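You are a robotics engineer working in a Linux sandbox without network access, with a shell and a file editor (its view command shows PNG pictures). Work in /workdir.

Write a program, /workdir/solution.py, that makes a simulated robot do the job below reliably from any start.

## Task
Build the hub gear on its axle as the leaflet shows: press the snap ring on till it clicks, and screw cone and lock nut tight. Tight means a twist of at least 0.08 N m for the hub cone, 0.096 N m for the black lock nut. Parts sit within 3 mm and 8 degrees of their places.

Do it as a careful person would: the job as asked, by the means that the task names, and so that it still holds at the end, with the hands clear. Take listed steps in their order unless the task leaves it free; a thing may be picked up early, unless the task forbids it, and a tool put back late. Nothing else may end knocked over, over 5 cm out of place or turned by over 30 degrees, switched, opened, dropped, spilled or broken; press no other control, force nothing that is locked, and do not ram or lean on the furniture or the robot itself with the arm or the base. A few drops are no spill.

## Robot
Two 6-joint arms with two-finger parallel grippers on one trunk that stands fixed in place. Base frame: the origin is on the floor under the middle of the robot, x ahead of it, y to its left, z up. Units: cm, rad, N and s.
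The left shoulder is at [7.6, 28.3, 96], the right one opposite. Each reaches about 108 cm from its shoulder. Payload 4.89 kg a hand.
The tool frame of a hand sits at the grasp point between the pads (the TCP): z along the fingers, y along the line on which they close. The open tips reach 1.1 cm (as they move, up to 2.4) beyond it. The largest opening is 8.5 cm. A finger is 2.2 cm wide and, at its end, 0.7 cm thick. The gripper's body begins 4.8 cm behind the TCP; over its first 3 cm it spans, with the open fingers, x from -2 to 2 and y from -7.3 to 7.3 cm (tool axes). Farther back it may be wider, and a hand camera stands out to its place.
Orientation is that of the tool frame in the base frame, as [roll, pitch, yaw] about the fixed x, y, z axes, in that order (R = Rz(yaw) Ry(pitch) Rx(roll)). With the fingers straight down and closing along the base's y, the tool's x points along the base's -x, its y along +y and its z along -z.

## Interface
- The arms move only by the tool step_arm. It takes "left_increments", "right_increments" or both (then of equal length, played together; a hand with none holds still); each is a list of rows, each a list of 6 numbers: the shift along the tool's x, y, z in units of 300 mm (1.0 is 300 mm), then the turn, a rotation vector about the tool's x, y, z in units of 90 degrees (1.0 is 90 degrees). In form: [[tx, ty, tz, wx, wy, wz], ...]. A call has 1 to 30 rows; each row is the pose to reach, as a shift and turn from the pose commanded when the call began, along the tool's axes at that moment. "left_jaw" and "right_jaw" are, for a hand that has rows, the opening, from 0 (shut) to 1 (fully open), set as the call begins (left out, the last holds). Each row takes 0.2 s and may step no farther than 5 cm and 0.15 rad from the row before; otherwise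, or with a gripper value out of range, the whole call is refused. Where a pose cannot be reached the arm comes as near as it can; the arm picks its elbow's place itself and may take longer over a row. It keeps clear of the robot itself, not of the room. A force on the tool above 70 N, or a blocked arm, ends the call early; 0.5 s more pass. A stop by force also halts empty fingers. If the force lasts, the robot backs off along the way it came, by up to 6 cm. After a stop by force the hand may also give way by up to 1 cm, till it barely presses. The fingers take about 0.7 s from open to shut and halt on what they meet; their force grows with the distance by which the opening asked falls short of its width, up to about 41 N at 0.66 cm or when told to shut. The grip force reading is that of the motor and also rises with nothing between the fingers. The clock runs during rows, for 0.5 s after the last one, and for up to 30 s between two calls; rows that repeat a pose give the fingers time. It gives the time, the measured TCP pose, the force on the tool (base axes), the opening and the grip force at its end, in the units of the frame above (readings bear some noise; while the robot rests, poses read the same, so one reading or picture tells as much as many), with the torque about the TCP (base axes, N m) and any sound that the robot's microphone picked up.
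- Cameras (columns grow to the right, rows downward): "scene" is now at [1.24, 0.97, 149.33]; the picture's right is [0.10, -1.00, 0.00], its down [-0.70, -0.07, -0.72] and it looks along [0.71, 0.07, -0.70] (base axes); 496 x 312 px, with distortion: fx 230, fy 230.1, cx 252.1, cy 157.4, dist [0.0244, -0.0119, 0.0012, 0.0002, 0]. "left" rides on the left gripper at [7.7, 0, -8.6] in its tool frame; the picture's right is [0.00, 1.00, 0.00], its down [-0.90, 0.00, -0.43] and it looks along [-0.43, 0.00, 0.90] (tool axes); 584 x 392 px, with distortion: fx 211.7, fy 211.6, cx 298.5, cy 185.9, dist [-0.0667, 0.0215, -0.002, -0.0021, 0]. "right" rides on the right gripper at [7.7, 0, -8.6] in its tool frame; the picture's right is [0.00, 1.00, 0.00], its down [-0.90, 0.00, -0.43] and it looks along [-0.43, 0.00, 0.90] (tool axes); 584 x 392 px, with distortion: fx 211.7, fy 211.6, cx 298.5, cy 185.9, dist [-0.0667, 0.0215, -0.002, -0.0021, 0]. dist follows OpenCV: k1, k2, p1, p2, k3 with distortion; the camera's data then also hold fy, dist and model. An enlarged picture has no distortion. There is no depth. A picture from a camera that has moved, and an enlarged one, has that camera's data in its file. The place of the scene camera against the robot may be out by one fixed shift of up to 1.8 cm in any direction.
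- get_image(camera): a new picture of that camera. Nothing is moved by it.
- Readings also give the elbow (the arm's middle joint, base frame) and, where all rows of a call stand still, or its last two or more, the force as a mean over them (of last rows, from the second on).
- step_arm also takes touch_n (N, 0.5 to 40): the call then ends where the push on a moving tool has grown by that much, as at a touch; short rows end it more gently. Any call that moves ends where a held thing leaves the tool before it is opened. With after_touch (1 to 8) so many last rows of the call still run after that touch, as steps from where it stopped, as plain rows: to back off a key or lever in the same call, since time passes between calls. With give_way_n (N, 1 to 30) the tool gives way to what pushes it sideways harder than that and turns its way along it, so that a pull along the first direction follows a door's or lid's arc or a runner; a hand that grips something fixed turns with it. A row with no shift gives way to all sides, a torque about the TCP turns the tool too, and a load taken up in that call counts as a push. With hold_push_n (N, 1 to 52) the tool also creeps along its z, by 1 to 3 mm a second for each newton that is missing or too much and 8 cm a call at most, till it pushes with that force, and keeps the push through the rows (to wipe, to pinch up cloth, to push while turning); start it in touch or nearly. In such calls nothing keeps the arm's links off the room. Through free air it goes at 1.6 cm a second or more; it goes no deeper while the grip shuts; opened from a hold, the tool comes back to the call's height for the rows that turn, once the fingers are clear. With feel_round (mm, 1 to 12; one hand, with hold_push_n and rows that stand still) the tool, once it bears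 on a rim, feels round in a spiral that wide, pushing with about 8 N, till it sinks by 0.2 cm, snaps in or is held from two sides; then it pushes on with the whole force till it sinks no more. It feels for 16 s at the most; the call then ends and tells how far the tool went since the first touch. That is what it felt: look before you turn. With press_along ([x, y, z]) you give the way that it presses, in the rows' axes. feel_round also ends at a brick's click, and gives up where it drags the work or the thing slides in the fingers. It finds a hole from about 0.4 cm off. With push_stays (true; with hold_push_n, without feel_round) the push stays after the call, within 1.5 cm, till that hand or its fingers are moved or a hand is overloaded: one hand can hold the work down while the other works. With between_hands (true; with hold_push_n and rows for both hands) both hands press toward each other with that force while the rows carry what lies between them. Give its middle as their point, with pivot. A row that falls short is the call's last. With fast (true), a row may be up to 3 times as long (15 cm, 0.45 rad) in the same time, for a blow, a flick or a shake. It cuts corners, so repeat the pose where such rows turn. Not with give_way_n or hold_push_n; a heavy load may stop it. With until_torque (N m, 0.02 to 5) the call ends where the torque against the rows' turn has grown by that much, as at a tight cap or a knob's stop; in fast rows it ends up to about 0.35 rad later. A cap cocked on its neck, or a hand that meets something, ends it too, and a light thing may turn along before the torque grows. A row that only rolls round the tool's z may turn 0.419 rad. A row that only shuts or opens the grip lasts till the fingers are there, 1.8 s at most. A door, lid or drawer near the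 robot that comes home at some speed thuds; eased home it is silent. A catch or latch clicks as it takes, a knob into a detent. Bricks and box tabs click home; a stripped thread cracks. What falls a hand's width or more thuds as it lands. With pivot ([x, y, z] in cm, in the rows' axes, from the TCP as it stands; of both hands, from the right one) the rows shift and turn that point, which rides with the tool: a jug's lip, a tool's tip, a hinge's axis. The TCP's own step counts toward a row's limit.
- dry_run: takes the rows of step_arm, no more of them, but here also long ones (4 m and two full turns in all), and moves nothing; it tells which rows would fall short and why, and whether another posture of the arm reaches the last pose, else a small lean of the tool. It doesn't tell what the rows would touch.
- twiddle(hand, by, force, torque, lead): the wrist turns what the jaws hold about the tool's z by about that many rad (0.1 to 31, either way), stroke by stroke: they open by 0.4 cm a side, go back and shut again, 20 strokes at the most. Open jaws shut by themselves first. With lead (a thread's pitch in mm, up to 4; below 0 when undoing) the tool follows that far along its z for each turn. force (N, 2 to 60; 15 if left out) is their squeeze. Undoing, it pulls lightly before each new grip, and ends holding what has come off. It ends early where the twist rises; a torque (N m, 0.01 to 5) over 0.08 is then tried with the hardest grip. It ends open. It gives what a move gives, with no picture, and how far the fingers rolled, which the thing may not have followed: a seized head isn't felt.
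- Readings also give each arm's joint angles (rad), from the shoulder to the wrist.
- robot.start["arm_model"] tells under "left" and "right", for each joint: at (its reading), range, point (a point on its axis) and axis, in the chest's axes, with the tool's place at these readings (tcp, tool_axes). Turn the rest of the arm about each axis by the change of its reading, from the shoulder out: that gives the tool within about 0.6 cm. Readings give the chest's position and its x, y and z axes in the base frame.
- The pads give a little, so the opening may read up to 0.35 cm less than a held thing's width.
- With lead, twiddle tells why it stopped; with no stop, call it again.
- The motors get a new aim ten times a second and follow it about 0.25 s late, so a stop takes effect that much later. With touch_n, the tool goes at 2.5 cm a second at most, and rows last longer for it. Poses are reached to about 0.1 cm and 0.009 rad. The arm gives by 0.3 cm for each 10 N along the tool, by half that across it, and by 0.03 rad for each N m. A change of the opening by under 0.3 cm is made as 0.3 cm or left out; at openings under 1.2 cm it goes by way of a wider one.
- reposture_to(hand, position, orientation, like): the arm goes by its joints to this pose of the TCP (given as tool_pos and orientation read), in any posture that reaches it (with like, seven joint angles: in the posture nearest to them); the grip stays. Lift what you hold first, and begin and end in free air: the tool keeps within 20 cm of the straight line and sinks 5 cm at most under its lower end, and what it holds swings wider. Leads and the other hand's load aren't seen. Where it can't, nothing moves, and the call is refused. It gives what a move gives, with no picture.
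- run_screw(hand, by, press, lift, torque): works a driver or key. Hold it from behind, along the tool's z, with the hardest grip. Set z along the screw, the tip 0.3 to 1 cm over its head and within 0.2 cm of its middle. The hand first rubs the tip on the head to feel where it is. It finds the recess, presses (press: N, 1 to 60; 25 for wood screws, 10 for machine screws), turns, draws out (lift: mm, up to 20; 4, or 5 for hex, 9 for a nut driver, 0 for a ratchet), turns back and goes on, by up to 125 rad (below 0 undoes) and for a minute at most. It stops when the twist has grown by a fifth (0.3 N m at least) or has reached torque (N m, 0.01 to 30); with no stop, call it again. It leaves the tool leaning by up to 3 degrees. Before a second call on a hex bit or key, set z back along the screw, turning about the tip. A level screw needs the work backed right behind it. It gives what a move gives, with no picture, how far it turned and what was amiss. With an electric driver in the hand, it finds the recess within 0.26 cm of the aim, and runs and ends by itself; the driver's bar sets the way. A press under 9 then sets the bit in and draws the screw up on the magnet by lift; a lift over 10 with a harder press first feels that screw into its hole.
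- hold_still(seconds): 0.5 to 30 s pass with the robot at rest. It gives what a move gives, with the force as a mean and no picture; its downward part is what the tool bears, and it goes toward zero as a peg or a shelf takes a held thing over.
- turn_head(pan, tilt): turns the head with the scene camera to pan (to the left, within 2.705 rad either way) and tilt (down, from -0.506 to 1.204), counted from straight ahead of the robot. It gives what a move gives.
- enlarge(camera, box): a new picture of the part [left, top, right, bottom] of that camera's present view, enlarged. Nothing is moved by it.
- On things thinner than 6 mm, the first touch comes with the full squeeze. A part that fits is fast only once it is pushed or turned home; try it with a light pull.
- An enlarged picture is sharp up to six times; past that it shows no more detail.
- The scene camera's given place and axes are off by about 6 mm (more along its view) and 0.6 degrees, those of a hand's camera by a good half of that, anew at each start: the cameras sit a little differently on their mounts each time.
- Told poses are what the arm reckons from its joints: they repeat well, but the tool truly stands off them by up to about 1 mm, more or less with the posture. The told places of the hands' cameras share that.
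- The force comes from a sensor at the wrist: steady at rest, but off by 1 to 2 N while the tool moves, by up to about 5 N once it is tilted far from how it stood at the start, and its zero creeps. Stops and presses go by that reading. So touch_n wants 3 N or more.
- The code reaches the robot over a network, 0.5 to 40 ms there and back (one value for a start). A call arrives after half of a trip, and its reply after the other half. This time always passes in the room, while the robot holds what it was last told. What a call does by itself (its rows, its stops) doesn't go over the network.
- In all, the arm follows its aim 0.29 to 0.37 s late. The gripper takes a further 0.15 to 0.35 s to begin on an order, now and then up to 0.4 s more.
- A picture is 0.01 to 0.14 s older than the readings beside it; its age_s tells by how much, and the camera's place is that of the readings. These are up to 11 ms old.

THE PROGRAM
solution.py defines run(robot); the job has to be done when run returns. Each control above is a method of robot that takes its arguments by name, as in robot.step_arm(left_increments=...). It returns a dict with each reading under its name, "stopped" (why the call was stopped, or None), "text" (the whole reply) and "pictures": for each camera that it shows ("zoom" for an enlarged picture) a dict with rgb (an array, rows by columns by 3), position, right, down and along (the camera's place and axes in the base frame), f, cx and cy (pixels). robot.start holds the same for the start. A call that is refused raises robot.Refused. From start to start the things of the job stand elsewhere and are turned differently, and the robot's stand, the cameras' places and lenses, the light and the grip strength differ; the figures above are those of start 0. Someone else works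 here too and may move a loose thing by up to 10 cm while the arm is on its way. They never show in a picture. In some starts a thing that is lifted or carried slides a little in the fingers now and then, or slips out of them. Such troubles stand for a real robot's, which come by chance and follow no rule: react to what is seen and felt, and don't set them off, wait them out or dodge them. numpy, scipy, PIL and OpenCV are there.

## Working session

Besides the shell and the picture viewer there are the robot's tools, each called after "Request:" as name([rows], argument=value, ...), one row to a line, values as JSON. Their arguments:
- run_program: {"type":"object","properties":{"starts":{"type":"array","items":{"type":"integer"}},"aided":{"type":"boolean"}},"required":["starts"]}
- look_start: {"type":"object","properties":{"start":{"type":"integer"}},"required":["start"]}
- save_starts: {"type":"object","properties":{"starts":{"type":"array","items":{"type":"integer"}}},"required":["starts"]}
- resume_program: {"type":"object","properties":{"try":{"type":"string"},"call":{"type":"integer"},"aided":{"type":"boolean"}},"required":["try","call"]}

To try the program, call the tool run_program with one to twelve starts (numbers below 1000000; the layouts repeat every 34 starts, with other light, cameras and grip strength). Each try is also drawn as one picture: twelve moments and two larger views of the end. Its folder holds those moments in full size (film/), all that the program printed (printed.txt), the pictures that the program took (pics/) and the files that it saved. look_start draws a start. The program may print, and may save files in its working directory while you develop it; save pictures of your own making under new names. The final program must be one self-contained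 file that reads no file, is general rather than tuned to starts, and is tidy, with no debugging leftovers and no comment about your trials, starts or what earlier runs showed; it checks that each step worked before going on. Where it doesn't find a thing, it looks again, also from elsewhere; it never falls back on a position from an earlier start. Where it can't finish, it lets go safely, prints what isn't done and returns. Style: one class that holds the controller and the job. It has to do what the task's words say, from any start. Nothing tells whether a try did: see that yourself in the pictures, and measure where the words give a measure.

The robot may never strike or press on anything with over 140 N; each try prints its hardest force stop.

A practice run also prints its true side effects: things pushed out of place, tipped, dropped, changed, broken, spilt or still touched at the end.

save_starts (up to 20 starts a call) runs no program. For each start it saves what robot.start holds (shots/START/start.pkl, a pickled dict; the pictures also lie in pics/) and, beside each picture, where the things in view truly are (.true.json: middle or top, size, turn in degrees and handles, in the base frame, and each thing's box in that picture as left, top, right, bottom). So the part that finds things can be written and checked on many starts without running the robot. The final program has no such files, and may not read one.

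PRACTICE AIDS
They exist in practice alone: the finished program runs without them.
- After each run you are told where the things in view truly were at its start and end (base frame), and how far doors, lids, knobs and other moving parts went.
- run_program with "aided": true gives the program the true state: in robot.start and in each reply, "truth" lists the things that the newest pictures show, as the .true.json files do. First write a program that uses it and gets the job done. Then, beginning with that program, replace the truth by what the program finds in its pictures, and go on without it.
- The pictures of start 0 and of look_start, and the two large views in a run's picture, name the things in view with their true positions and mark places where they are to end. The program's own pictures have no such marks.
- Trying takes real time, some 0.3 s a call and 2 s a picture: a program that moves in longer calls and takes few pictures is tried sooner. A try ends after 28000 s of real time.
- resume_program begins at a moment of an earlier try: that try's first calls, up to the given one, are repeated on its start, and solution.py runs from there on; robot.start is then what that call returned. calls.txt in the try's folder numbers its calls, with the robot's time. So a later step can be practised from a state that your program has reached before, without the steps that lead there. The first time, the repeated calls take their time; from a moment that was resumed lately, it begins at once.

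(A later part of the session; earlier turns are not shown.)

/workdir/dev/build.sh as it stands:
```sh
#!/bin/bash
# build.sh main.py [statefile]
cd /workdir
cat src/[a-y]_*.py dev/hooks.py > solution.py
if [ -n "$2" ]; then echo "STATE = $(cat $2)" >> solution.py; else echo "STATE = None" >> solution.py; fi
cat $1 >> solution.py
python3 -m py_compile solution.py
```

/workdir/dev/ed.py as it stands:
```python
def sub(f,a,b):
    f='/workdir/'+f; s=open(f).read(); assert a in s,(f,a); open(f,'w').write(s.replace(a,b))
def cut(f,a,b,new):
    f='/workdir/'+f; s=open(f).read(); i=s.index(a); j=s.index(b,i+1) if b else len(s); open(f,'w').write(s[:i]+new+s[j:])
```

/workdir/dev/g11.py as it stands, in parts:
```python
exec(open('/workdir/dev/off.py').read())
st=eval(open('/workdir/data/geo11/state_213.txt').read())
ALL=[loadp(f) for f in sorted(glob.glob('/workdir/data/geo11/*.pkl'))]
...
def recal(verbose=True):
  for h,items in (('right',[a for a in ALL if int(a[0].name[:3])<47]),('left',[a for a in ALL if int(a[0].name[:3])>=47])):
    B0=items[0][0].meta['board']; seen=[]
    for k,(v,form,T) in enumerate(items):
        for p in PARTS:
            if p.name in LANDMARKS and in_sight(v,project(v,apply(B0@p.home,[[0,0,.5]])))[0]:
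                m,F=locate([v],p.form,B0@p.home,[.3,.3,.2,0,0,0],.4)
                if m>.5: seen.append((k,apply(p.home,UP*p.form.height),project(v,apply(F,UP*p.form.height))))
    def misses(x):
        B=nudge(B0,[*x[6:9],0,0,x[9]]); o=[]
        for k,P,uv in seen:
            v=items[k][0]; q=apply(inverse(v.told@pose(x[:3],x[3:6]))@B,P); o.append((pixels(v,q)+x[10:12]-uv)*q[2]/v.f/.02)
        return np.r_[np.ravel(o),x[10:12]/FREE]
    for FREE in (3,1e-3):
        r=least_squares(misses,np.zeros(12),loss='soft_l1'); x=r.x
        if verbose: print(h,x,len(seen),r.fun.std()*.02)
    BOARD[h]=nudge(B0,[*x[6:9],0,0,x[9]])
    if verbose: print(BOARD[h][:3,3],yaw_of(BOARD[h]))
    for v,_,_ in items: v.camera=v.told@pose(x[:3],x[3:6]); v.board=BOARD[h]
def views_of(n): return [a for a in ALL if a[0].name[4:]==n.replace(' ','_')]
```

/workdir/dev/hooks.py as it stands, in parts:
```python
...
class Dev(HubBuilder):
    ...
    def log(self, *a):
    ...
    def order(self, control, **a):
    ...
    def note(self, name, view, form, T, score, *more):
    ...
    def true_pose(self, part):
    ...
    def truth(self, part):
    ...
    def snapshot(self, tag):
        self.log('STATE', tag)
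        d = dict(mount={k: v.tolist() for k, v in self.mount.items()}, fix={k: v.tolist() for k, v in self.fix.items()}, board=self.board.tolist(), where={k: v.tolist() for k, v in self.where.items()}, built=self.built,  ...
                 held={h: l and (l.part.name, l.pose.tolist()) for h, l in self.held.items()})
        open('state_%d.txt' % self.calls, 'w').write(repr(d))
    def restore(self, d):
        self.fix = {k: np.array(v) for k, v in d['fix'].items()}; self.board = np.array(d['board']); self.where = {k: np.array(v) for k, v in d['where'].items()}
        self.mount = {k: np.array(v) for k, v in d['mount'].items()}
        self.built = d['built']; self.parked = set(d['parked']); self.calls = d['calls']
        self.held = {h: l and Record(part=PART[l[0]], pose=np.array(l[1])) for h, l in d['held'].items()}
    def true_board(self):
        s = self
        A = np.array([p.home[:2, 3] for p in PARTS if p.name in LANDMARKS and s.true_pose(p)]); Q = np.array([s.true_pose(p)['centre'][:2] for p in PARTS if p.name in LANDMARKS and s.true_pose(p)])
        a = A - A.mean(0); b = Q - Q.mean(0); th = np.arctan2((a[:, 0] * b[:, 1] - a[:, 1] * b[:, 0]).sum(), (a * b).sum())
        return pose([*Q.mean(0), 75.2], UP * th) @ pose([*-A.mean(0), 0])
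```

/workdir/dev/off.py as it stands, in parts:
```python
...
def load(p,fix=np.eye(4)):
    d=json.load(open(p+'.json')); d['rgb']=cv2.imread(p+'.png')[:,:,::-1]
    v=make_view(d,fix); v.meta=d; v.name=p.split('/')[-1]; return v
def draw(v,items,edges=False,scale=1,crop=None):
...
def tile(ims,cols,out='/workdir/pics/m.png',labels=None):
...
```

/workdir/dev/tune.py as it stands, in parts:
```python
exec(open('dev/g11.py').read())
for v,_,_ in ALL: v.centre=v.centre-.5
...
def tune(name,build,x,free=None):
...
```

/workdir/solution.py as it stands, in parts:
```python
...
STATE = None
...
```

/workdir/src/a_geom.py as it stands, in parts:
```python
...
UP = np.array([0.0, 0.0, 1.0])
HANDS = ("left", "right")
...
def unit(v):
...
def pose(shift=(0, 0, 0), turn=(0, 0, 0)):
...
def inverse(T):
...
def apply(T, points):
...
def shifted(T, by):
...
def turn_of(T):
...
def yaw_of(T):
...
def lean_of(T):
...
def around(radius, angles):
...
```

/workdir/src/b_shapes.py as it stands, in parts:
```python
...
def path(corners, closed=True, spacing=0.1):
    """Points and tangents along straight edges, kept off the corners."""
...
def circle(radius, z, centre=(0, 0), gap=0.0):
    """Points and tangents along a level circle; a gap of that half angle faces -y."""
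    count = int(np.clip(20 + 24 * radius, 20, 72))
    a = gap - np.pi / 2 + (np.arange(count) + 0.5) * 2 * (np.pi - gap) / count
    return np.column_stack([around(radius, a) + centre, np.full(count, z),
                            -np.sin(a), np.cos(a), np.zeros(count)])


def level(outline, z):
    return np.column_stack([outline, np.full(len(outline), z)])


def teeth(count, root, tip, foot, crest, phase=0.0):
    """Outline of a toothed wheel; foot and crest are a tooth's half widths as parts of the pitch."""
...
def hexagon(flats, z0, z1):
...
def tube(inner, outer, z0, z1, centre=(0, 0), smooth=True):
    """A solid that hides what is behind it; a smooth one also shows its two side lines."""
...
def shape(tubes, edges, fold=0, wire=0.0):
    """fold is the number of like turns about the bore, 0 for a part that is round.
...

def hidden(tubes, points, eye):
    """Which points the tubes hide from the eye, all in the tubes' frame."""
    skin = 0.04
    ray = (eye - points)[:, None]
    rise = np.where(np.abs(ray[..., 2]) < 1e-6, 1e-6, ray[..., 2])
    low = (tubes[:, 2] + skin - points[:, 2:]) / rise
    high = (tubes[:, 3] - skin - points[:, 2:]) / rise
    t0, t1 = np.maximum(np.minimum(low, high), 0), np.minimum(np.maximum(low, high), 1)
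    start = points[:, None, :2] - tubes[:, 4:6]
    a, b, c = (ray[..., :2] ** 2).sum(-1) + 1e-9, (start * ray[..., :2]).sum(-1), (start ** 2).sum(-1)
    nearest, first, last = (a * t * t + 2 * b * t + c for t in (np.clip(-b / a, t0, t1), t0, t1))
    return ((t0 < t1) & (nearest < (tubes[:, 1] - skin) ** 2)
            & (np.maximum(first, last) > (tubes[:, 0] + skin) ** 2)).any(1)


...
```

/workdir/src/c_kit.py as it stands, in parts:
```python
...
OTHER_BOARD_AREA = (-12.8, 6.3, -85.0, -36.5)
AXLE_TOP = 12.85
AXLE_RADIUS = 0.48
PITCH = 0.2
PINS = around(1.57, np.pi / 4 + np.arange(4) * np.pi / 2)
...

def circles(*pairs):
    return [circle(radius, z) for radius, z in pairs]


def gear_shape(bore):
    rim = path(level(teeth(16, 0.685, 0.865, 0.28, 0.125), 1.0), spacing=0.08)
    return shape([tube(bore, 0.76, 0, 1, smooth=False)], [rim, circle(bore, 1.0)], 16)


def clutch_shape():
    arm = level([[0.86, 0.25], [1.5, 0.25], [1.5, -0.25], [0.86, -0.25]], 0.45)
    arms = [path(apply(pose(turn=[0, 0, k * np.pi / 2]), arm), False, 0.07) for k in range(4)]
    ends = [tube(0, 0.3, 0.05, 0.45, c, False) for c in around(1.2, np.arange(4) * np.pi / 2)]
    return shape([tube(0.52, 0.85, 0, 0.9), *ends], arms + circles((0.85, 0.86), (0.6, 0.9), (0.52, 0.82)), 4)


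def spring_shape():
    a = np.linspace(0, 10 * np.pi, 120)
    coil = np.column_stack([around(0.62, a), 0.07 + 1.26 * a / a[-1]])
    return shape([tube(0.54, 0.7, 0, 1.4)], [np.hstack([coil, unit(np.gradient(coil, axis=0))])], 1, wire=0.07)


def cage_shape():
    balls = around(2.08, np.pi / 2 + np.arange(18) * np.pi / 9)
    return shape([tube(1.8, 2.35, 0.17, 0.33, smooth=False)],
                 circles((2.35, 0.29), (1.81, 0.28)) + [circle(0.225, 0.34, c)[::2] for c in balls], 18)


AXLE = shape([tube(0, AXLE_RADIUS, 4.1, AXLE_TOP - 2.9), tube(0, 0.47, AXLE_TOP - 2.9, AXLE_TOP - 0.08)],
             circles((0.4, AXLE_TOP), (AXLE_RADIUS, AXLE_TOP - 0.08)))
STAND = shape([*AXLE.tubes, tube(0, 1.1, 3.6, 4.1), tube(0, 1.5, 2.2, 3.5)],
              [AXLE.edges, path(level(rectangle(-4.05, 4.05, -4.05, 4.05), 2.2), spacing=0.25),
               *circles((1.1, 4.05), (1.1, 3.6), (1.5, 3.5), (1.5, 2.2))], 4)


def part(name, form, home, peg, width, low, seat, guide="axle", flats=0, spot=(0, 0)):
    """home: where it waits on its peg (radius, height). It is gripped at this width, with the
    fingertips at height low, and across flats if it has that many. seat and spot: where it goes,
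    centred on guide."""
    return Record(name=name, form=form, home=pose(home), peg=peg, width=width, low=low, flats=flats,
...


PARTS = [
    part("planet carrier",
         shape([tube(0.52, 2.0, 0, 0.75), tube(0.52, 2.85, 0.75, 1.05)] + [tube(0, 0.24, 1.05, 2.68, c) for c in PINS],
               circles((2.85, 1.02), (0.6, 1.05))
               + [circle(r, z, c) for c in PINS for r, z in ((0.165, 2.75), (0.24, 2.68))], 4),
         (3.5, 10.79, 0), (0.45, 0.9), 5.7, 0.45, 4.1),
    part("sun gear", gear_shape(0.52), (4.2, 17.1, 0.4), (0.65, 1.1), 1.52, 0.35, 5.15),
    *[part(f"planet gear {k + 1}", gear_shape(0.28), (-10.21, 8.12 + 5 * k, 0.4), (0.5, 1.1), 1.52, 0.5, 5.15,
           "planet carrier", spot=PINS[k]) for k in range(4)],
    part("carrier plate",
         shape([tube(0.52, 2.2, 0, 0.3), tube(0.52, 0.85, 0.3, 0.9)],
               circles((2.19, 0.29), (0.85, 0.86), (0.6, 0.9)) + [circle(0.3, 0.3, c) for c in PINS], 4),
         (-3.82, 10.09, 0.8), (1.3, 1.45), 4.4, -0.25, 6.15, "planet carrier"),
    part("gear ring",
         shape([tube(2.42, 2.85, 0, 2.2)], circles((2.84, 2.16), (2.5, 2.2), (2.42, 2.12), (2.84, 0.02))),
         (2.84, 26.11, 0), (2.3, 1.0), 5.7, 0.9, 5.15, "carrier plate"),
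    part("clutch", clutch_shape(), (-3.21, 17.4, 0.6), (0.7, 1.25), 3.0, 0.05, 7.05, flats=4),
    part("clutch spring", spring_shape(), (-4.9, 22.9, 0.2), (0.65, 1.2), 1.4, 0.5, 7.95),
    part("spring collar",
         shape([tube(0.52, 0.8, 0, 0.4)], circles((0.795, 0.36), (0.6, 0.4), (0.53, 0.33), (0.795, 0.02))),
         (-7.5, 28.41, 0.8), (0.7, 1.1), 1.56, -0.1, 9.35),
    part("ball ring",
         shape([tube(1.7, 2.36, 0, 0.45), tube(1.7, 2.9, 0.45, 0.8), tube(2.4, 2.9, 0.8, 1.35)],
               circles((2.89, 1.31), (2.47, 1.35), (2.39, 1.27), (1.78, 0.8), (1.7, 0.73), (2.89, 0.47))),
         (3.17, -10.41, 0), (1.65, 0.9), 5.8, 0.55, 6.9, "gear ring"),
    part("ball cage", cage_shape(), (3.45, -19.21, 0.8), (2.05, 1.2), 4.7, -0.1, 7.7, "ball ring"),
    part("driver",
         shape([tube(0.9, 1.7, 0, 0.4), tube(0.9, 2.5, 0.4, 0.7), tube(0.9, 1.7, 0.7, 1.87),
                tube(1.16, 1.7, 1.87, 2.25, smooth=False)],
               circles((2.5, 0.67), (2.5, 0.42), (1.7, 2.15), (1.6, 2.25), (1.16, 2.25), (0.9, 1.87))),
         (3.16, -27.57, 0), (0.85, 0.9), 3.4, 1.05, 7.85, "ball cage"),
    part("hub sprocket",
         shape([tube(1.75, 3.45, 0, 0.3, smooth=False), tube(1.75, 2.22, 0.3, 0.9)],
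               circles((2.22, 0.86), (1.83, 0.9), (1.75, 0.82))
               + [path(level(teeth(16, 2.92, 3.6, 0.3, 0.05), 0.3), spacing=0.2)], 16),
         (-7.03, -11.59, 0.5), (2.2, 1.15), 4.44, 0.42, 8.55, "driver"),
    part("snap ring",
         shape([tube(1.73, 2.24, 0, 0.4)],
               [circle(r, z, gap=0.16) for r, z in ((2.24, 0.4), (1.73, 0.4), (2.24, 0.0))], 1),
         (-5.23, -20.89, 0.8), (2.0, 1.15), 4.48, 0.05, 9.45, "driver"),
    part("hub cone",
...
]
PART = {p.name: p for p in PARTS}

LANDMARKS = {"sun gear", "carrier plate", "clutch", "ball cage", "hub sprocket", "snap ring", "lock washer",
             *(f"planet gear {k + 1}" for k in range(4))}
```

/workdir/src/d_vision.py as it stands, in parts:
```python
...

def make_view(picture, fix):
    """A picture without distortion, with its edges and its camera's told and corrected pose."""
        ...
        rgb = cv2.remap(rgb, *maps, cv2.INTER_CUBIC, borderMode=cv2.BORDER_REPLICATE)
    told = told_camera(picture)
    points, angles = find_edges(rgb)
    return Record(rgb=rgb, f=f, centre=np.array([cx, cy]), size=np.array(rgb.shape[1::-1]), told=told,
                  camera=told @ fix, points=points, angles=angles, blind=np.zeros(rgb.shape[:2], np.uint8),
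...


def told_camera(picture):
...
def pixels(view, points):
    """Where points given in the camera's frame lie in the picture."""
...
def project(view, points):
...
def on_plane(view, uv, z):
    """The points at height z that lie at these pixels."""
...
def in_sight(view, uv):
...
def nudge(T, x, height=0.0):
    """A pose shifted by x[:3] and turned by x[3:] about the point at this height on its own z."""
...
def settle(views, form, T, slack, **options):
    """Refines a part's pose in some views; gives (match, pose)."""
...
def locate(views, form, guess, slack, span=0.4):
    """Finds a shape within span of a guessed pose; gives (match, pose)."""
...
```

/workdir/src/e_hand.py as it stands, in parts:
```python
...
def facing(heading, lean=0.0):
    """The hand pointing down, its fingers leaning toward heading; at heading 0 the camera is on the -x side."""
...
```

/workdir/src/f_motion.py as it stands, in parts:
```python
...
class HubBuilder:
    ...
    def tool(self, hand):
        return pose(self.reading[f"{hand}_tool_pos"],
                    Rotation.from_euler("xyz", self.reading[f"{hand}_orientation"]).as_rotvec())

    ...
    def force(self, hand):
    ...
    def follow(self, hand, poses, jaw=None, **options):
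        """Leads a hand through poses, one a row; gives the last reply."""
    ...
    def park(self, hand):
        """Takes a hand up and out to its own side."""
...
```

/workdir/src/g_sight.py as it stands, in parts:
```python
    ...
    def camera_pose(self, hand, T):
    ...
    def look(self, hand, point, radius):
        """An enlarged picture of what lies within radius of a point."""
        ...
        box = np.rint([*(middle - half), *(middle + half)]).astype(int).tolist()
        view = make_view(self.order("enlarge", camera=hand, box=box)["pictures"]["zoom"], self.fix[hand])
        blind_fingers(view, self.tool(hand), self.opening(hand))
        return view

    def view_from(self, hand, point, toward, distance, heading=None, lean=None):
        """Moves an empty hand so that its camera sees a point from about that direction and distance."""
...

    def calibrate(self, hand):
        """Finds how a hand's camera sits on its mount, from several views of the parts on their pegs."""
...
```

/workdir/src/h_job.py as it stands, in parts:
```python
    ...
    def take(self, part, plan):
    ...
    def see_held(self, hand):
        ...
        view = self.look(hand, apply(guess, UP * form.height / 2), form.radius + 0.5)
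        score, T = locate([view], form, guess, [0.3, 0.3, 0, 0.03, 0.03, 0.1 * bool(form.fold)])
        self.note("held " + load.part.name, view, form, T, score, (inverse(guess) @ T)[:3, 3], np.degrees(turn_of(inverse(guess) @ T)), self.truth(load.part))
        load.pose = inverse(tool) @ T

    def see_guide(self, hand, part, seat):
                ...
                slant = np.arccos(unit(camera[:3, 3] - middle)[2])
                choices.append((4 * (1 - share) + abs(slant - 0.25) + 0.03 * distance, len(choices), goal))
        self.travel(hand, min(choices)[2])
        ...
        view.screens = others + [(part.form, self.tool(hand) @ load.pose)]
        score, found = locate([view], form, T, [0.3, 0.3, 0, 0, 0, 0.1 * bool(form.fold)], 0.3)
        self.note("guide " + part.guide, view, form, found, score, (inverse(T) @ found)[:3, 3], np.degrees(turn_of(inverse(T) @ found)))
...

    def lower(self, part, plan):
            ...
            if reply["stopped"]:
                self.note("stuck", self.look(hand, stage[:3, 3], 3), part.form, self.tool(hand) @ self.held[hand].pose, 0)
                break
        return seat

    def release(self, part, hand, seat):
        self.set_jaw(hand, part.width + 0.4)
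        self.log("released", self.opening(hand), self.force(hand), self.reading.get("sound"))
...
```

View /workdir/pics/m.png

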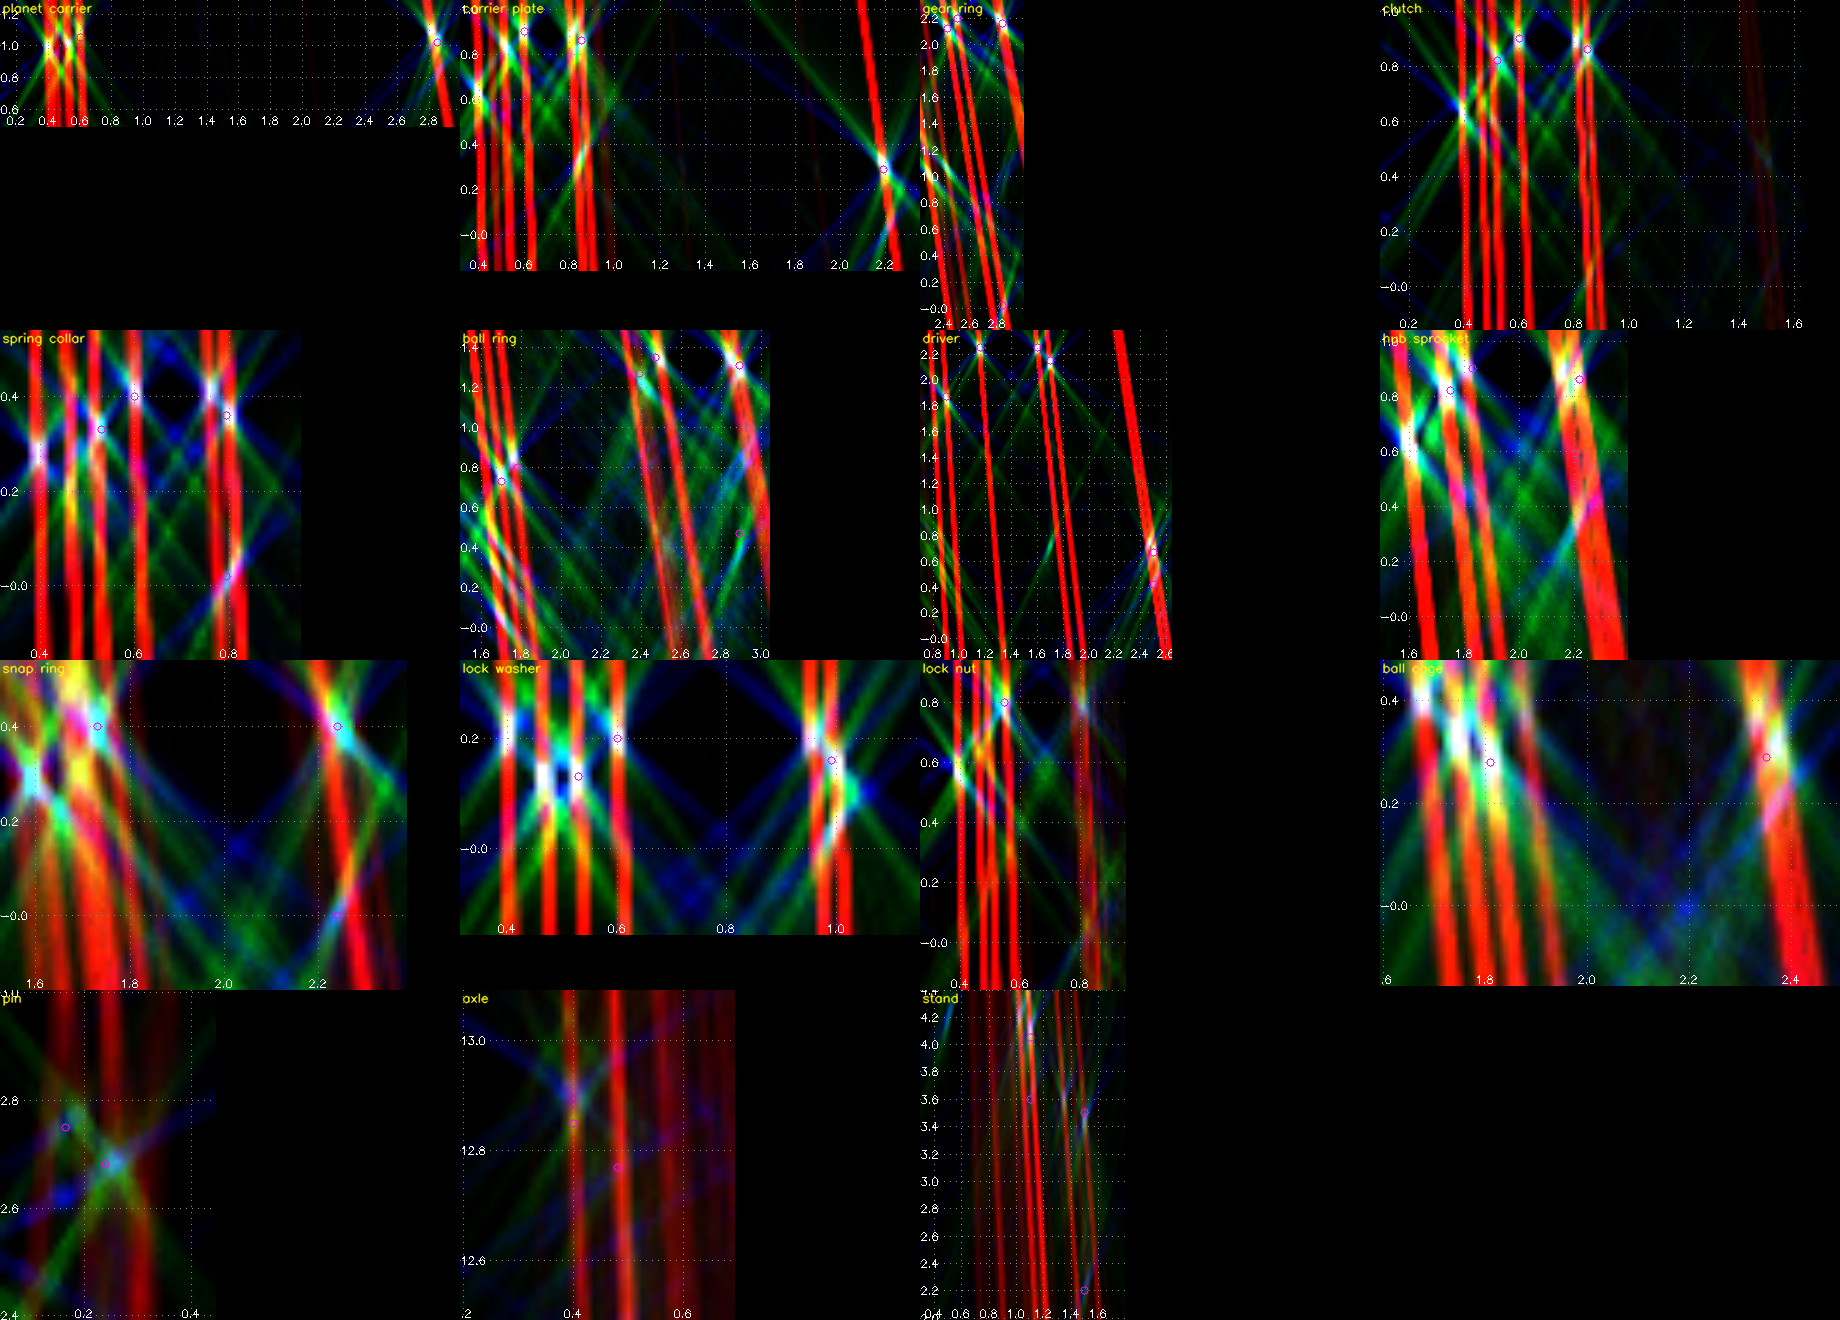

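```bash
cd /workdir && python3 - <<'E'
exec(open('dev/ed.py').read())
sub('src/b_shapes.py','def hidden(tubes','''def turned(rings, tubes=(), edges=(), fold=0):
    """A shape of stacked, chamfered rings (inner, outer, z0, z1), with further tubes and edges."""
    pairs = []
    for inner, outer, z0, z1 in rings:
        pairs += [(outer - 0.04, z1), (outer, z1 - 0.04), (outer - 0.01, z0 + 0.02),
                  (inner + 0.07, z1), (inner, z1 - 0.07), (inner + 0.02, z0 + 0.04)]
    return shape([*(tube(*ring) for ring in rings), *tubes], [*circles(*pairs), *edges], fold)


def hidden(tubes''')
sub('src/b_shapes.py','def level(','''def circles(*pairs):
    return [circle(radius, z) for radius, z in pairs]


def level(''')
sub('src/b_shapes.py','count = int(np.clip(20 + 24 * radius, 20, 72))','count = int(min(14 + 24 * radius, 56))')
cut('src/c_kit.py','def circles(','def part(','''def gear_shape(bore):
    wheel = teeth(16, 0.7, 0.878, 0.3, 0.13)
    return shape([tube(bore, 0.78, 0, 1, smooth=False)],
                 [path(level(wheel, 1.0), spacing=0.08), path(level(wheel, 0.0), spacing=0.3), circle(bore, 1.0)], 16)


def clutch_shape():
    arm = level([[0.86, 0.25], [1.5, 0.25], [1.5, -0.25], [0.86, -0.25]], 0.45)
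    arms = [path(apply(pose(turn=[0, 0, k * np.pi / 2]), arm), False, 0.06) for k in range(4)]
    ends = [tube(0, 0.3, 0.05, 0.45, c, False) for c in around(1.2, np.arange(4) * np.pi / 2)]
    return turned([(BORE, 0.85, 0, 0.9)], ends, arms, 4)


def spring_shape():
    a = np.linspace(0, 10 * np.pi, 120)
    coil = np.column_stack([around(0.62, a), 0.07 + 1.27 * a / a[-1]])
    return shape([tube(0.54, 0.7, 0, 1.4)], [np.hstack([coil, unit(np.gradient(coil, axis=0))])], 1, wire=0.07)


def cage_shape():
    balls = around(2.09, np.pi / 2 + np.arange(18) * np.pi / 9)
    return shape([tube(1.8, 2.37, 0.15, 0.35, smooth=False)],
                 circles((2.37, 0.31), (1.81, 0.29)) + [circle(0.25, 0.36, c)[::3] for c in balls], 18)


AXLE = shape([tube(0, AXLE_RADIUS, 4.1, AXLE_TOP - 2.9), tube(0, AXLE_RADIUS, AXLE_TOP - 2.9, AXLE_TOP - 0.04)],
             2 * circles((0.4, AXLE_TOP), (0.48, AXLE_TOP - 0.08)))
STAND = shape([*AXLE.tubes, tube(0, 1.1, 3.6, 4.1), tube(0, 1.5, 2.2, 3.5)],
              [AXLE.edges, *circles((1.06, 4.1), (1.1, 4.06), (1.1, 3.62), (1.5, 3.45), (AXLE_RADIUS, 4.1))])


''')
sub('src/c_kit.py','''AXLE_TOP = 12.85
AXLE_RADIUS = 0.48''','''AXLE_TOP = 12.87
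AXLE_RADIUS = 0.49
BORE = 0.53''')
cut('src/c_kit.py','PARTS = [','PART = {','''PARTS = [
    part("planet carrier",
         turned([(BORE, 2.0, 0, 0.75), (BORE, 2.85, 0.75, 1.05)], [tube(0, 0.25, 1.05, 2.72, c) for c in PINS],
                [circle(r, z, c) for c in PINS for r, z in ((0.17, 2.75), (0.25, 2.67), (0.25, 1.05))], 4),
         (3.5, 10.8, 0), (0.47, 1.0), 5.7, 0.45, 4.1),
    part("sun gear", gear_shape(BORE), (4.2, 17.1, 0.4), (0.65, 1.1), 1.52, 0.35, 5.15),
    *[part(f"planet gear {k + 1}", gear_shape(0.28), (-10.21, 8.12 + 5 * k, 0.4), (0.5, 1.1), 1.52, 0.5, 5.15,
           "planet carrier", spot=PINS[k]) for k in range(4)],
    part("carrier plate",
         turned([(BORE, 2.2, 0, 0.3), (BORE, 0.85, 0.3, 0.9)], edges=2 * [circle(0.3, 0.3, c) for c in PINS], fold=4),
         (-3.815, 10.1, 0.8), (1.3, 1.45), 4.4, -0.25, 6.15, "planet carrier"),
    part("gear ring", turned([(2.42, 2.85, 0, 2.2)]), (2.82, 26.11, 0), (2.3, 1.0), 5.7, 0.9, 5.15, "carrier plate"),
    part("clutch", clutch_shape(), (-3.21, 17.41, 0.6), (0.7, 1.25), 3.0, 0.05, 7.05, flats=4),
    part("clutch spring", spring_shape(), (-4.9, 22.9, 0.2), (0.65, 1.2), 1.4, 0.5, 7.95),
    part("spring collar", turned([(BORE, 0.8, 0, 0.4)]), (-7.5, 28.42, 0.8), (0.7, 1.1), 1.56, -0.1, 9.35),
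    part("ball ring", turned([(1.7, 2.36, 0, 0.4), (1.7, 2.9, 0.4, 0.82), (2.4, 2.9, 0.82, 1.35)]),
         (3.17, -10.41, 0), (1.65, 0.9), 5.8, 0.55, 6.9, "gear ring"),
    part("ball cage", cage_shape(), (3.45, -19.21, 0.8), (2.05, 1.2), 4.7, -0.1, 7.7, "ball ring"),
    part("driver",
         shape([tube(0.9, 1.7, 0, 0.4), tube(0.9, 2.5, 0.4, 0.7), tube(0.9, 1.7, 0.7, 1.87),
                tube(1.14, 1.69, 1.87, 2.25, smooth=False)],
               circles((2.5, 0.67), (2.5, 0.42), (1.7, 2.15), (1.6, 2.25), (1.16, 2.25), (0.9, 1.87), (1.7, 0.72),
                       (1.69, 0.02), (0.92, 0.04))),
         (3.16, -27.57, 0), (0.85, 0.9), 3.4, 1.05, 7.85, "ball cage"),
    part("hub sprocket",
         turned([(1.74, 2.2, 0.3, 0.9)], [tube(1.74, 3.45, 0, 0.3, smooth=False)],
                [path(level(teeth(16, 2.905, 3.61, 0.36, 0.05), 0.29), spacing=0.2)], 16),
         (-7.03, -11.59, 0.5), (2.2, 1.15), 4.4, 0.42, 8.55, "driver"),
    part("snap ring",
         shape([tube(1.73, 2.24, 0, 0.4)],
               [circle(r, z, gap=0.16) for r, z in ((2.24, 0.4), (1.73, 0.4), (2.24, 0.0))], 1),
         (-5.23, -20.89, 0.8), (2.0, 1.15), 4.48, 0.05, 9.45, "driver"),
    part("hub cone",
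         shape([tube(0.47, 0.95, 0, 0.4), tube(0.47, 1.2, 0.4, 0.6), tube(0.47, 0.8, 0.6, 1.4, smooth=False)],
               [hexagon(1.6, 0.6, 1.4), *circles((1.2, 0.58), (0.545, 1.4))], 6),
         (-4.3, -28.4, 0.3), (0.7, 1.2), 1.6, 0.72, 9.75, flats=6),
    part("lock washer", turned([(BORE, 1.0, 0, 0.2)]), (-11.45, -22.89, 0.9), (0.75, 1.1), 1.96, -0.15, 11.15),
    part("lock nut",
         shape([tube(0.47, 0.8, 0, 0.8, smooth=False)], [hexagon(1.6, 0.02, 0.78), circle(0.54, 0.79)], 6),
         (-10.45, -28.58, 0.5), (0.7, 1.2), 1.6, 0.15, 11.35, flats=6),
]
''')
sub('src/d_vision.py','def make_view(picture, fix):','def make_view(picture, fix, offset):')
sub('src/d_vision.py','told = told_camera(picture)','told = shifted(told_camera(picture), offset)')
sub('src/d_vision.py','centre=np.array([cx, cy])','centre=np.array([cx, cy]) - 0.5')
sub('src/g_sight.py','["zoom"], self.fix[hand])','["zoom"], self.fix[hand], self.offset[hand])')
sub('src/f_motion.py','''        self.mount = {''','''        self.offset = {camera: np.zeros(3) for camera in (*HANDS, "scene")}
        self.mount = {''')
sub('src/f_motion.py','return pose(self.reading[f"{hand}_tool_pos"],','return pose(self.reading[f"{hand}_tool_pos"] + self.offset[hand],')
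cut('src/g_sight.py','    def calibrate(self, hand):',None,'''    def survey(self, hand):
        """Views of a hand's half of the board, some with the hand turned and leaning."""
        side, views, mounts = np.sign(self.arm[hand].base[1]), [], []
        spots = [(x, y * side, 0, None) for k, y in enumerate((28, 14, 0)) for x in (-11.5, -1.5, 8.5)[::(-1) ** k]]
        spots = spots[:6 + 3 * (side > 0)]
        spots += [(-6, 16 * side, heading * side, lean) for heading, lean in ((-1.4, 0), (1.3, 0.2), (2.6, -0.4))]
        for x, y, heading, lean in spots:
            point = apply(self.board, [x, y, 0])
            camera = self.camera_pose(hand, facing(heading, lean or 0))
            try:
                if lean is None:
                    self.view_from(hand, point, UP, 24, yaw_of(self.board))
                else:
                    self.view_from(hand, point, 0.15 * camera[:3, 1] - camera[:3, 2], 15, heading, lean)
            except RuntimeError:
                continue
            views.append(self.look(hand, point, 7))
            mounts.append(inverse(self.tool(hand)) @ views[-1].told)
        if views:
            mean = np.mean(mounts, axis=0)
            self.mount[hand] = pose(mean[:3, 3], turn_of(mean))
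        return views

    def calibrate(self, hand, views):
        """Finds how a hand's camera sits on its mount, from the parts on their pegs; gives the board's pose."""
        seen = []
        for view in views:
            for p in LANDMARKS:
                top = UP * p.form.height
                if in_sight(view, project(view, apply(self.board @ p.home, [top])))[0]:
                    score, T = locate([view], p.form, self.board @ p.home, [0.3, 0.3, 0.5, 0, 0, 0], 1.5)
                    if score > 0.45:
                        seen.append((view, apply(p.home, top), project(view, apply(T, top))))
        if len(seen) < 10:
            raise RuntimeError(f"the {hand} camera does not show the parts on their pegs")

        def board(x):
            return nudge(self.board, [*x[6:9], 0, 0, x[9]])

        def misses(x):
            rows = [pixels(view, apply(inverse(view.told @ pose(x[:3], x[3:6])) @ board(x), point)) - uv
                    for view, point, uv in seen]
            return np.r_[np.ravel(rows), x[:3] / 1.2, x[3:6] / 0.016]

        result = least_squares(misses, np.zeros(10), loss="soft_l1")
        x = result.x
        self.log("calibrated", hand, x, len(seen), result.fun.std(), np.abs(result.fun).max())
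        self.fix[hand] = pose(x[:3], x[3:6])
        for view in views:
            view.camera = view.told @ self.fix[hand]
        return board(x)

''')
cut('src/c_kit.py','LANDMARKS = {',None,'''LOOSE = [PART[name] for name in ("planet carrier", "gear ring", "ball ring", "driver", "hub cone", "clutch spring")]
LANDMARKS = [p for p in PARTS if all(p is not q for q in LOOSE)]

''')
sub('dev/hooks.py','for p in PARTS if p.name in LANDMARKS and','for p in LANDMARKS if')
sub('dev/g11.py','''for p in PARTS:
            if p.name in LANDMARKS and in_sight''','''for p in LANDMARKS:
            if in_sight''')
sub('dev/off.py','make_view(d,fix)','make_view(d,fix,np.zeros(3))')
E
cat > dev/t.py <<'E'
exec(open('dev/tune.py').read())
for p in PARTS:
    it=views_of(p.name)
    if not it: continue
    V=[a[0] for a in it]; m,F=locate(V,p.form,it[0][2],[.3,.3,.3,0,0,.1*bool(p.form.fold)])
    R=inverse(V[0].board)@F
    print(p.name,round(m,2),R[:3,3]-p.home[:3,3],*[(lambda r:'%.2f %+.2f |'%(r[0],(r[1]-F)[2,3]))(settle([v],p.form,F,[.3,.3,.3,0,0,0])) for v in V])
for h,sl in (('r',slice(0,12)),('l',slice(12,24))):
    V=[a[0] for a in views_of('stand')[sl]]
    for k in range(3):
        m,F=settle(V[k::3],STAND,V[0].board,[.3,.3,.3,0,0,0]); print(h,k,m,(inverse(V[0].board)@F)[:3,3])
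v=ALL[3][0]; print(apply(inverse(v.board),on_plane(v,[283/.8,(405-313)/.8],75.2)))
for i,uv in ((1,(692-467,95)),(47,(593-467,700-626))):
    v=ALL[i][0]; print(v.name,apply(inverse(v.board),on_plane(v,np.array(uv)/.8,76.3)))
V=[a[0] for a in views_of('stand')[:12]]
tile([draw(v,[(STAND,settle([v],STAND,v.board,[.1,.1,0,0,0,0])[1])],edges=False) for v in V],3)
E
python3 dev/t.py
```

```text
planet carrier 0.55 [-0.009  0.003  0.045] 0.68 +0.03 | 0.56 +0.02 | 0.54 +0.02 | 0.44 +0.01 |
sun gear 0.69 [ 0.002  0.003 -0.024] 0.66 -0.11 | 0.89 -0.08 | 0.84 -0.09 | 0.76 -0.00 |
planet gear 3 0.77 [-0.012 -0.007  0.007] 0.88 +0.01 | 0.90 +0.02 | 0.92 -0.00 | 0.88 +0.01 |
carrier plate 0.68 [0.002 0.006 0.003] 0.79 +0.15 | 0.82 +0.12 | 0.77 +0.15 | 0.72 +0.18 |
gear ring 0.77 [-0.028  0.009  0.006] 0.92 -0.01 | 0.80 +0.01 | 0.77 +0.00 | 0.82 +0.02 |
clutch 0.7 [-0.004  0.007 -0.001] 0.74 -0.06 | 0.82 +0.01 | 0.65 -0.01 | 0.79 -0.01 |
clutch spring 0.5 [ 0.2    9.594 -1.386] 0.60 -0.01 | 0.55 +0.09 | 0.51 +0.06 | 0.43 +0.06 |
spring collar 0.59 [-0.01   0.009  0.031] 0.77 -0.07 | 0.80 -0.01 | 0.77 -0.01 | 0.85 +0.02 |
ball ring 0.68 [-13.082   6.926  -0.01 ] 0.67 -0.02 | 0.73 -0.01 | 0.70 +0.00 | 0.63 -0.01 |
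ball cage 0.71 [ 0.012 -0.003 -0.003] 0.75 +0.00 | 0.80 +0.00 | 0.74 +0.02 | 0.61 -0.01 |
driver 0.74 [ 3.295 -2.146  0.054] 0.90 -0.00 | 0.82 -0.03 | 0.81 -0.02 | 0.84 -0.04 |
hub sprocket 0.84 [ 0.012  0.002 -0.026] 0.90 -0.04 | 0.87 -0.03 | 0.84 +0.00 | 0.79 +0.01 |
snap ring 0.84 [ 0.001  0.004 -0.018] 0.80 -0.17 | 0.98 +0.02 | 0.94 +0.03 | 0.94 -0.01 |
lock washer 0.8 [0.013 0.005 0.012] 0.83 -0.04 | 0.83 -0.06 | 0.82 -0.02 | 0.90 -0.03 |
lock nut 0.79 [ 0.001 -0.004  0.01 ] 0.96 +0.12 | 0.89 -0.03 | 0.89 -0.03 | 0.87 -0.04 |
r 0 0.66875 [0.004 0.01  0.033]
r 1 0.6542372881355932 [-0.001  0.009  0.009]
r 2 0.7822085889570553 [0.001 0.007 0.024]
l 0 0.6576482830385015 [-0.006  0.008  0.06 ]
l 1 0.6222980659840728 [-0.01   0.009  0.046]
l 2 0.7647963105303612 [-0.011  0.008  0.048]
[-14.86  -11.79   -0.019]
002_survey [ -4.327 -28.591   1.081]
048_survey [-4.904 23.342  1.091]
```

View /workdir/pics/m.png

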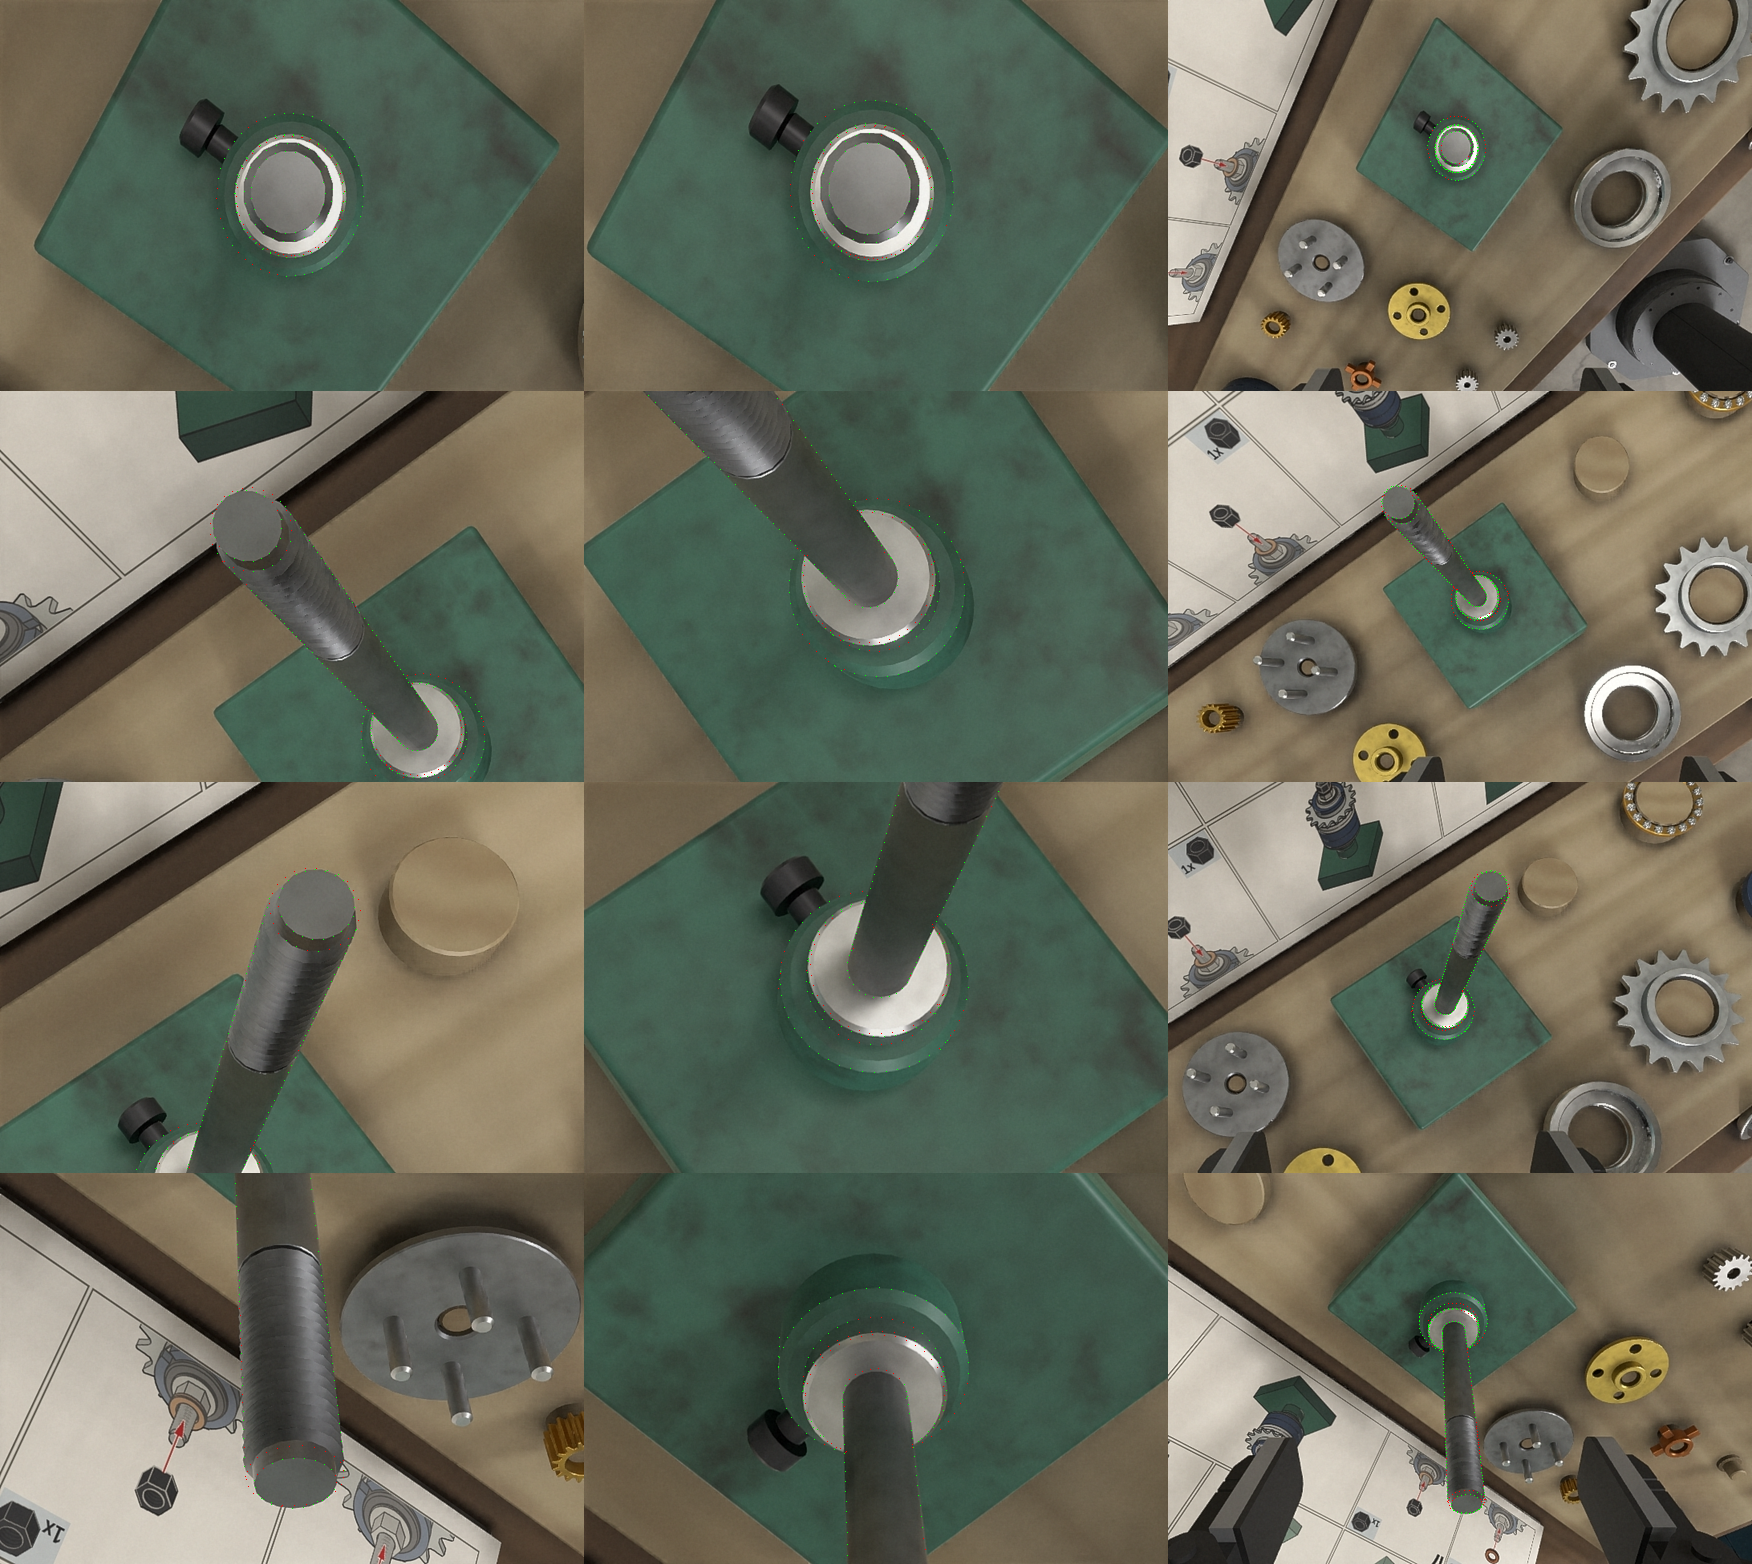

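```bash
cd /workdir && python3 - <<'E'
exec(open('dev/ed.py').read())
cut('src/c_kit.py','AXLE = shape(','STAND =','''AXLE = shape([tube(0, AXLE_RADIUS, 4.1, AXLE_TOP - 2.9), tube(0, AXLE_RADIUS, AXLE_TOP - 2.9, AXLE_TOP - 0.2),
              tube(0, 0.44, AXLE_TOP - 0.3, AXLE_TOP, smooth=False)],
             3 * circles((0.395, AXLE_TOP)) + circles((0.48, AXLE_TOP - 0.2)))
''')
sub('src/c_kit.py','(BORE, 2.2, 0, 0.3)','(BORE, 2.225, 0, 0.3)')
sub('src/c_kit.py','AXLE_TOP = 12.87','AXLE_TOP = 12.9')
sub('src/c_kit.py','(-4.9, 22.9, 0.2)','(-4.9, 23.35, 0.2)')
sub('src/c_kit.py','(-4.3, -28.4, 0.3)','(-4.33, -28.6, 0.2)')
sub('src/h_job.py','abs(slant - 0.25)','abs(slant - 0.33)')
sub('src/h_job.py','''        score, found = locate([view], form, T, [0.3, 0.3, 0, 0, 0, 0.1 * bool(form.fold)], 0.3)''','''        score, found = locate([view], form, T, [0.1, 0.1, 0.03, 0, 0, 0.1 * bool(form.fold)], 0.2)''')
sub('src/h_job.py','[0.3, 0.3, 0, 0.03, 0.03, 0.1 * bool(form.fold)])\n        self.note("held','[0.3, 0.3, 0.03, 0.02, 0.02, 0.1 * bool(form.fold)])\n        self.note("held')
sub('src/h_job.py','''self.held[hand].pose, 0)
                break''','''self.held[hand].pose, 0)
                if self.tool(hand)[2, 3] - (seat @ hold)[2, 3] < drop + 0.5: break
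                self.snapshot("stuck")
                reply = self.follow(hand, [self.tool(hand)] * 2, hold_push_n=5, feel_round=3)
                self.log("  felt", self.tool(hand)[:3, 3] - (seat @ hold)[:3, 3], self.force(hand), self.truth(part))
                break''')
sub('dev/hooks.py',"d = dict(mount=","d = dict(offset={k: v.tolist() for k, v in self.offset.items()}, mount=")
sub('dev/hooks.py',"        self.built = d['built']","        self.offset = {k: np.array(v) for k, v in d['offset'].items()}\n        self.built = d['built']")
E
cat > dev/exp1.py <<'E'

def run(robot):
    s = Dev(robot)
    def true_where(p, t):
        return pose([*t['centre'][:2], t['foot_top_z'][0]], UP * np.radians(t['yaw'] + 90))
    try:
        if STATE: s.restore(STATE)
        else:
            s.board = s.true_board()
            first = {p.name: s.true_pose(p) for p in PARTS}
            s.board = s.calibrate('right', s.survey('right'))
            P = apply(s.board, [-14.86, -11.79, -0.3])
            for d in ((0, 0, 1), (-.6, 0, 1), (-.3, .55, 1), (-.8, -.8, 1), (0, -1, 1), (0.6, 0, 1)):
                s.view_from('right', P, d, 12); s.note('cone', s.look('right', P, 1.8), None, None, 0)
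            seen = s.calibrate('left', s.survey('left')); s.offset['left'] = (s.board - seen)[:3, 3]
            for p in PARTS:
                s.where[p.name] = true_where(p, first[p.name]) if any(p is q for q in LOOSE) and first[p.name] else s.board @ p.home
        for p in PARTS[len(s.built):16]:
          for attempt in range(3):
            s.snapshot(p.name)
            plan = s.plan(p, s.where[p.name]); s.log('PLAN', p.name, plan.hand, plan.cost, 'lean', 180 - np.degrees(lean_of(plan.grip)), 'drop', plan.drop, 'spare', plan.spare)
            try:
                s.take(p, plan)
                seat = s.lower(p, plan)
                break
            except RuntimeError as e:
                s.log(e); s.held[plan.hand] = None; s.park(plan.hand); s.order('get_image', camera='scene'); t = s.true_pose(p); s.log(t)
                assert t['tilt'] < 5
                s.where[p.name] = true_where(p, t)
          s.snapshot('before release')
          s.release(p, plan.hand, seat)
          s.view_from(plan.hand, seat[:3, 3], unit(s.camera_pose(plan.hand, s.tool(plan.hand))[:3, 3] - seat[:3, 3]) * [1.5, 1.5, 1], 16)
          v = s.look(plan.hand, seat[:3, 3], 3.5); v.screens = [(AXLE, s.board)] + [(PART[n].form, s.where[n]) for n in s.built[:-1]]
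          m, T = locate([v], p.form, seat, [.05, .05, .5, .03, .03, .1 * bool(p.form.fold)])
          s.note('after ' + p.name, v, p.form, T, m, (inverse(seat) @ T)[:3, 3], np.degrees(turn_of(inverse(seat) @ T)), s.truth(p))
          t = s.true_pose(p)
          if t: assert abs(t['foot_top_z'][0] - seat[2, 3]) < 0.7
        s.snapshot('end')
    except Exception:
        s.log(traceback.format_exc())
E
dev/build.sh dev/exp1.py
```

```text
(no output)
```

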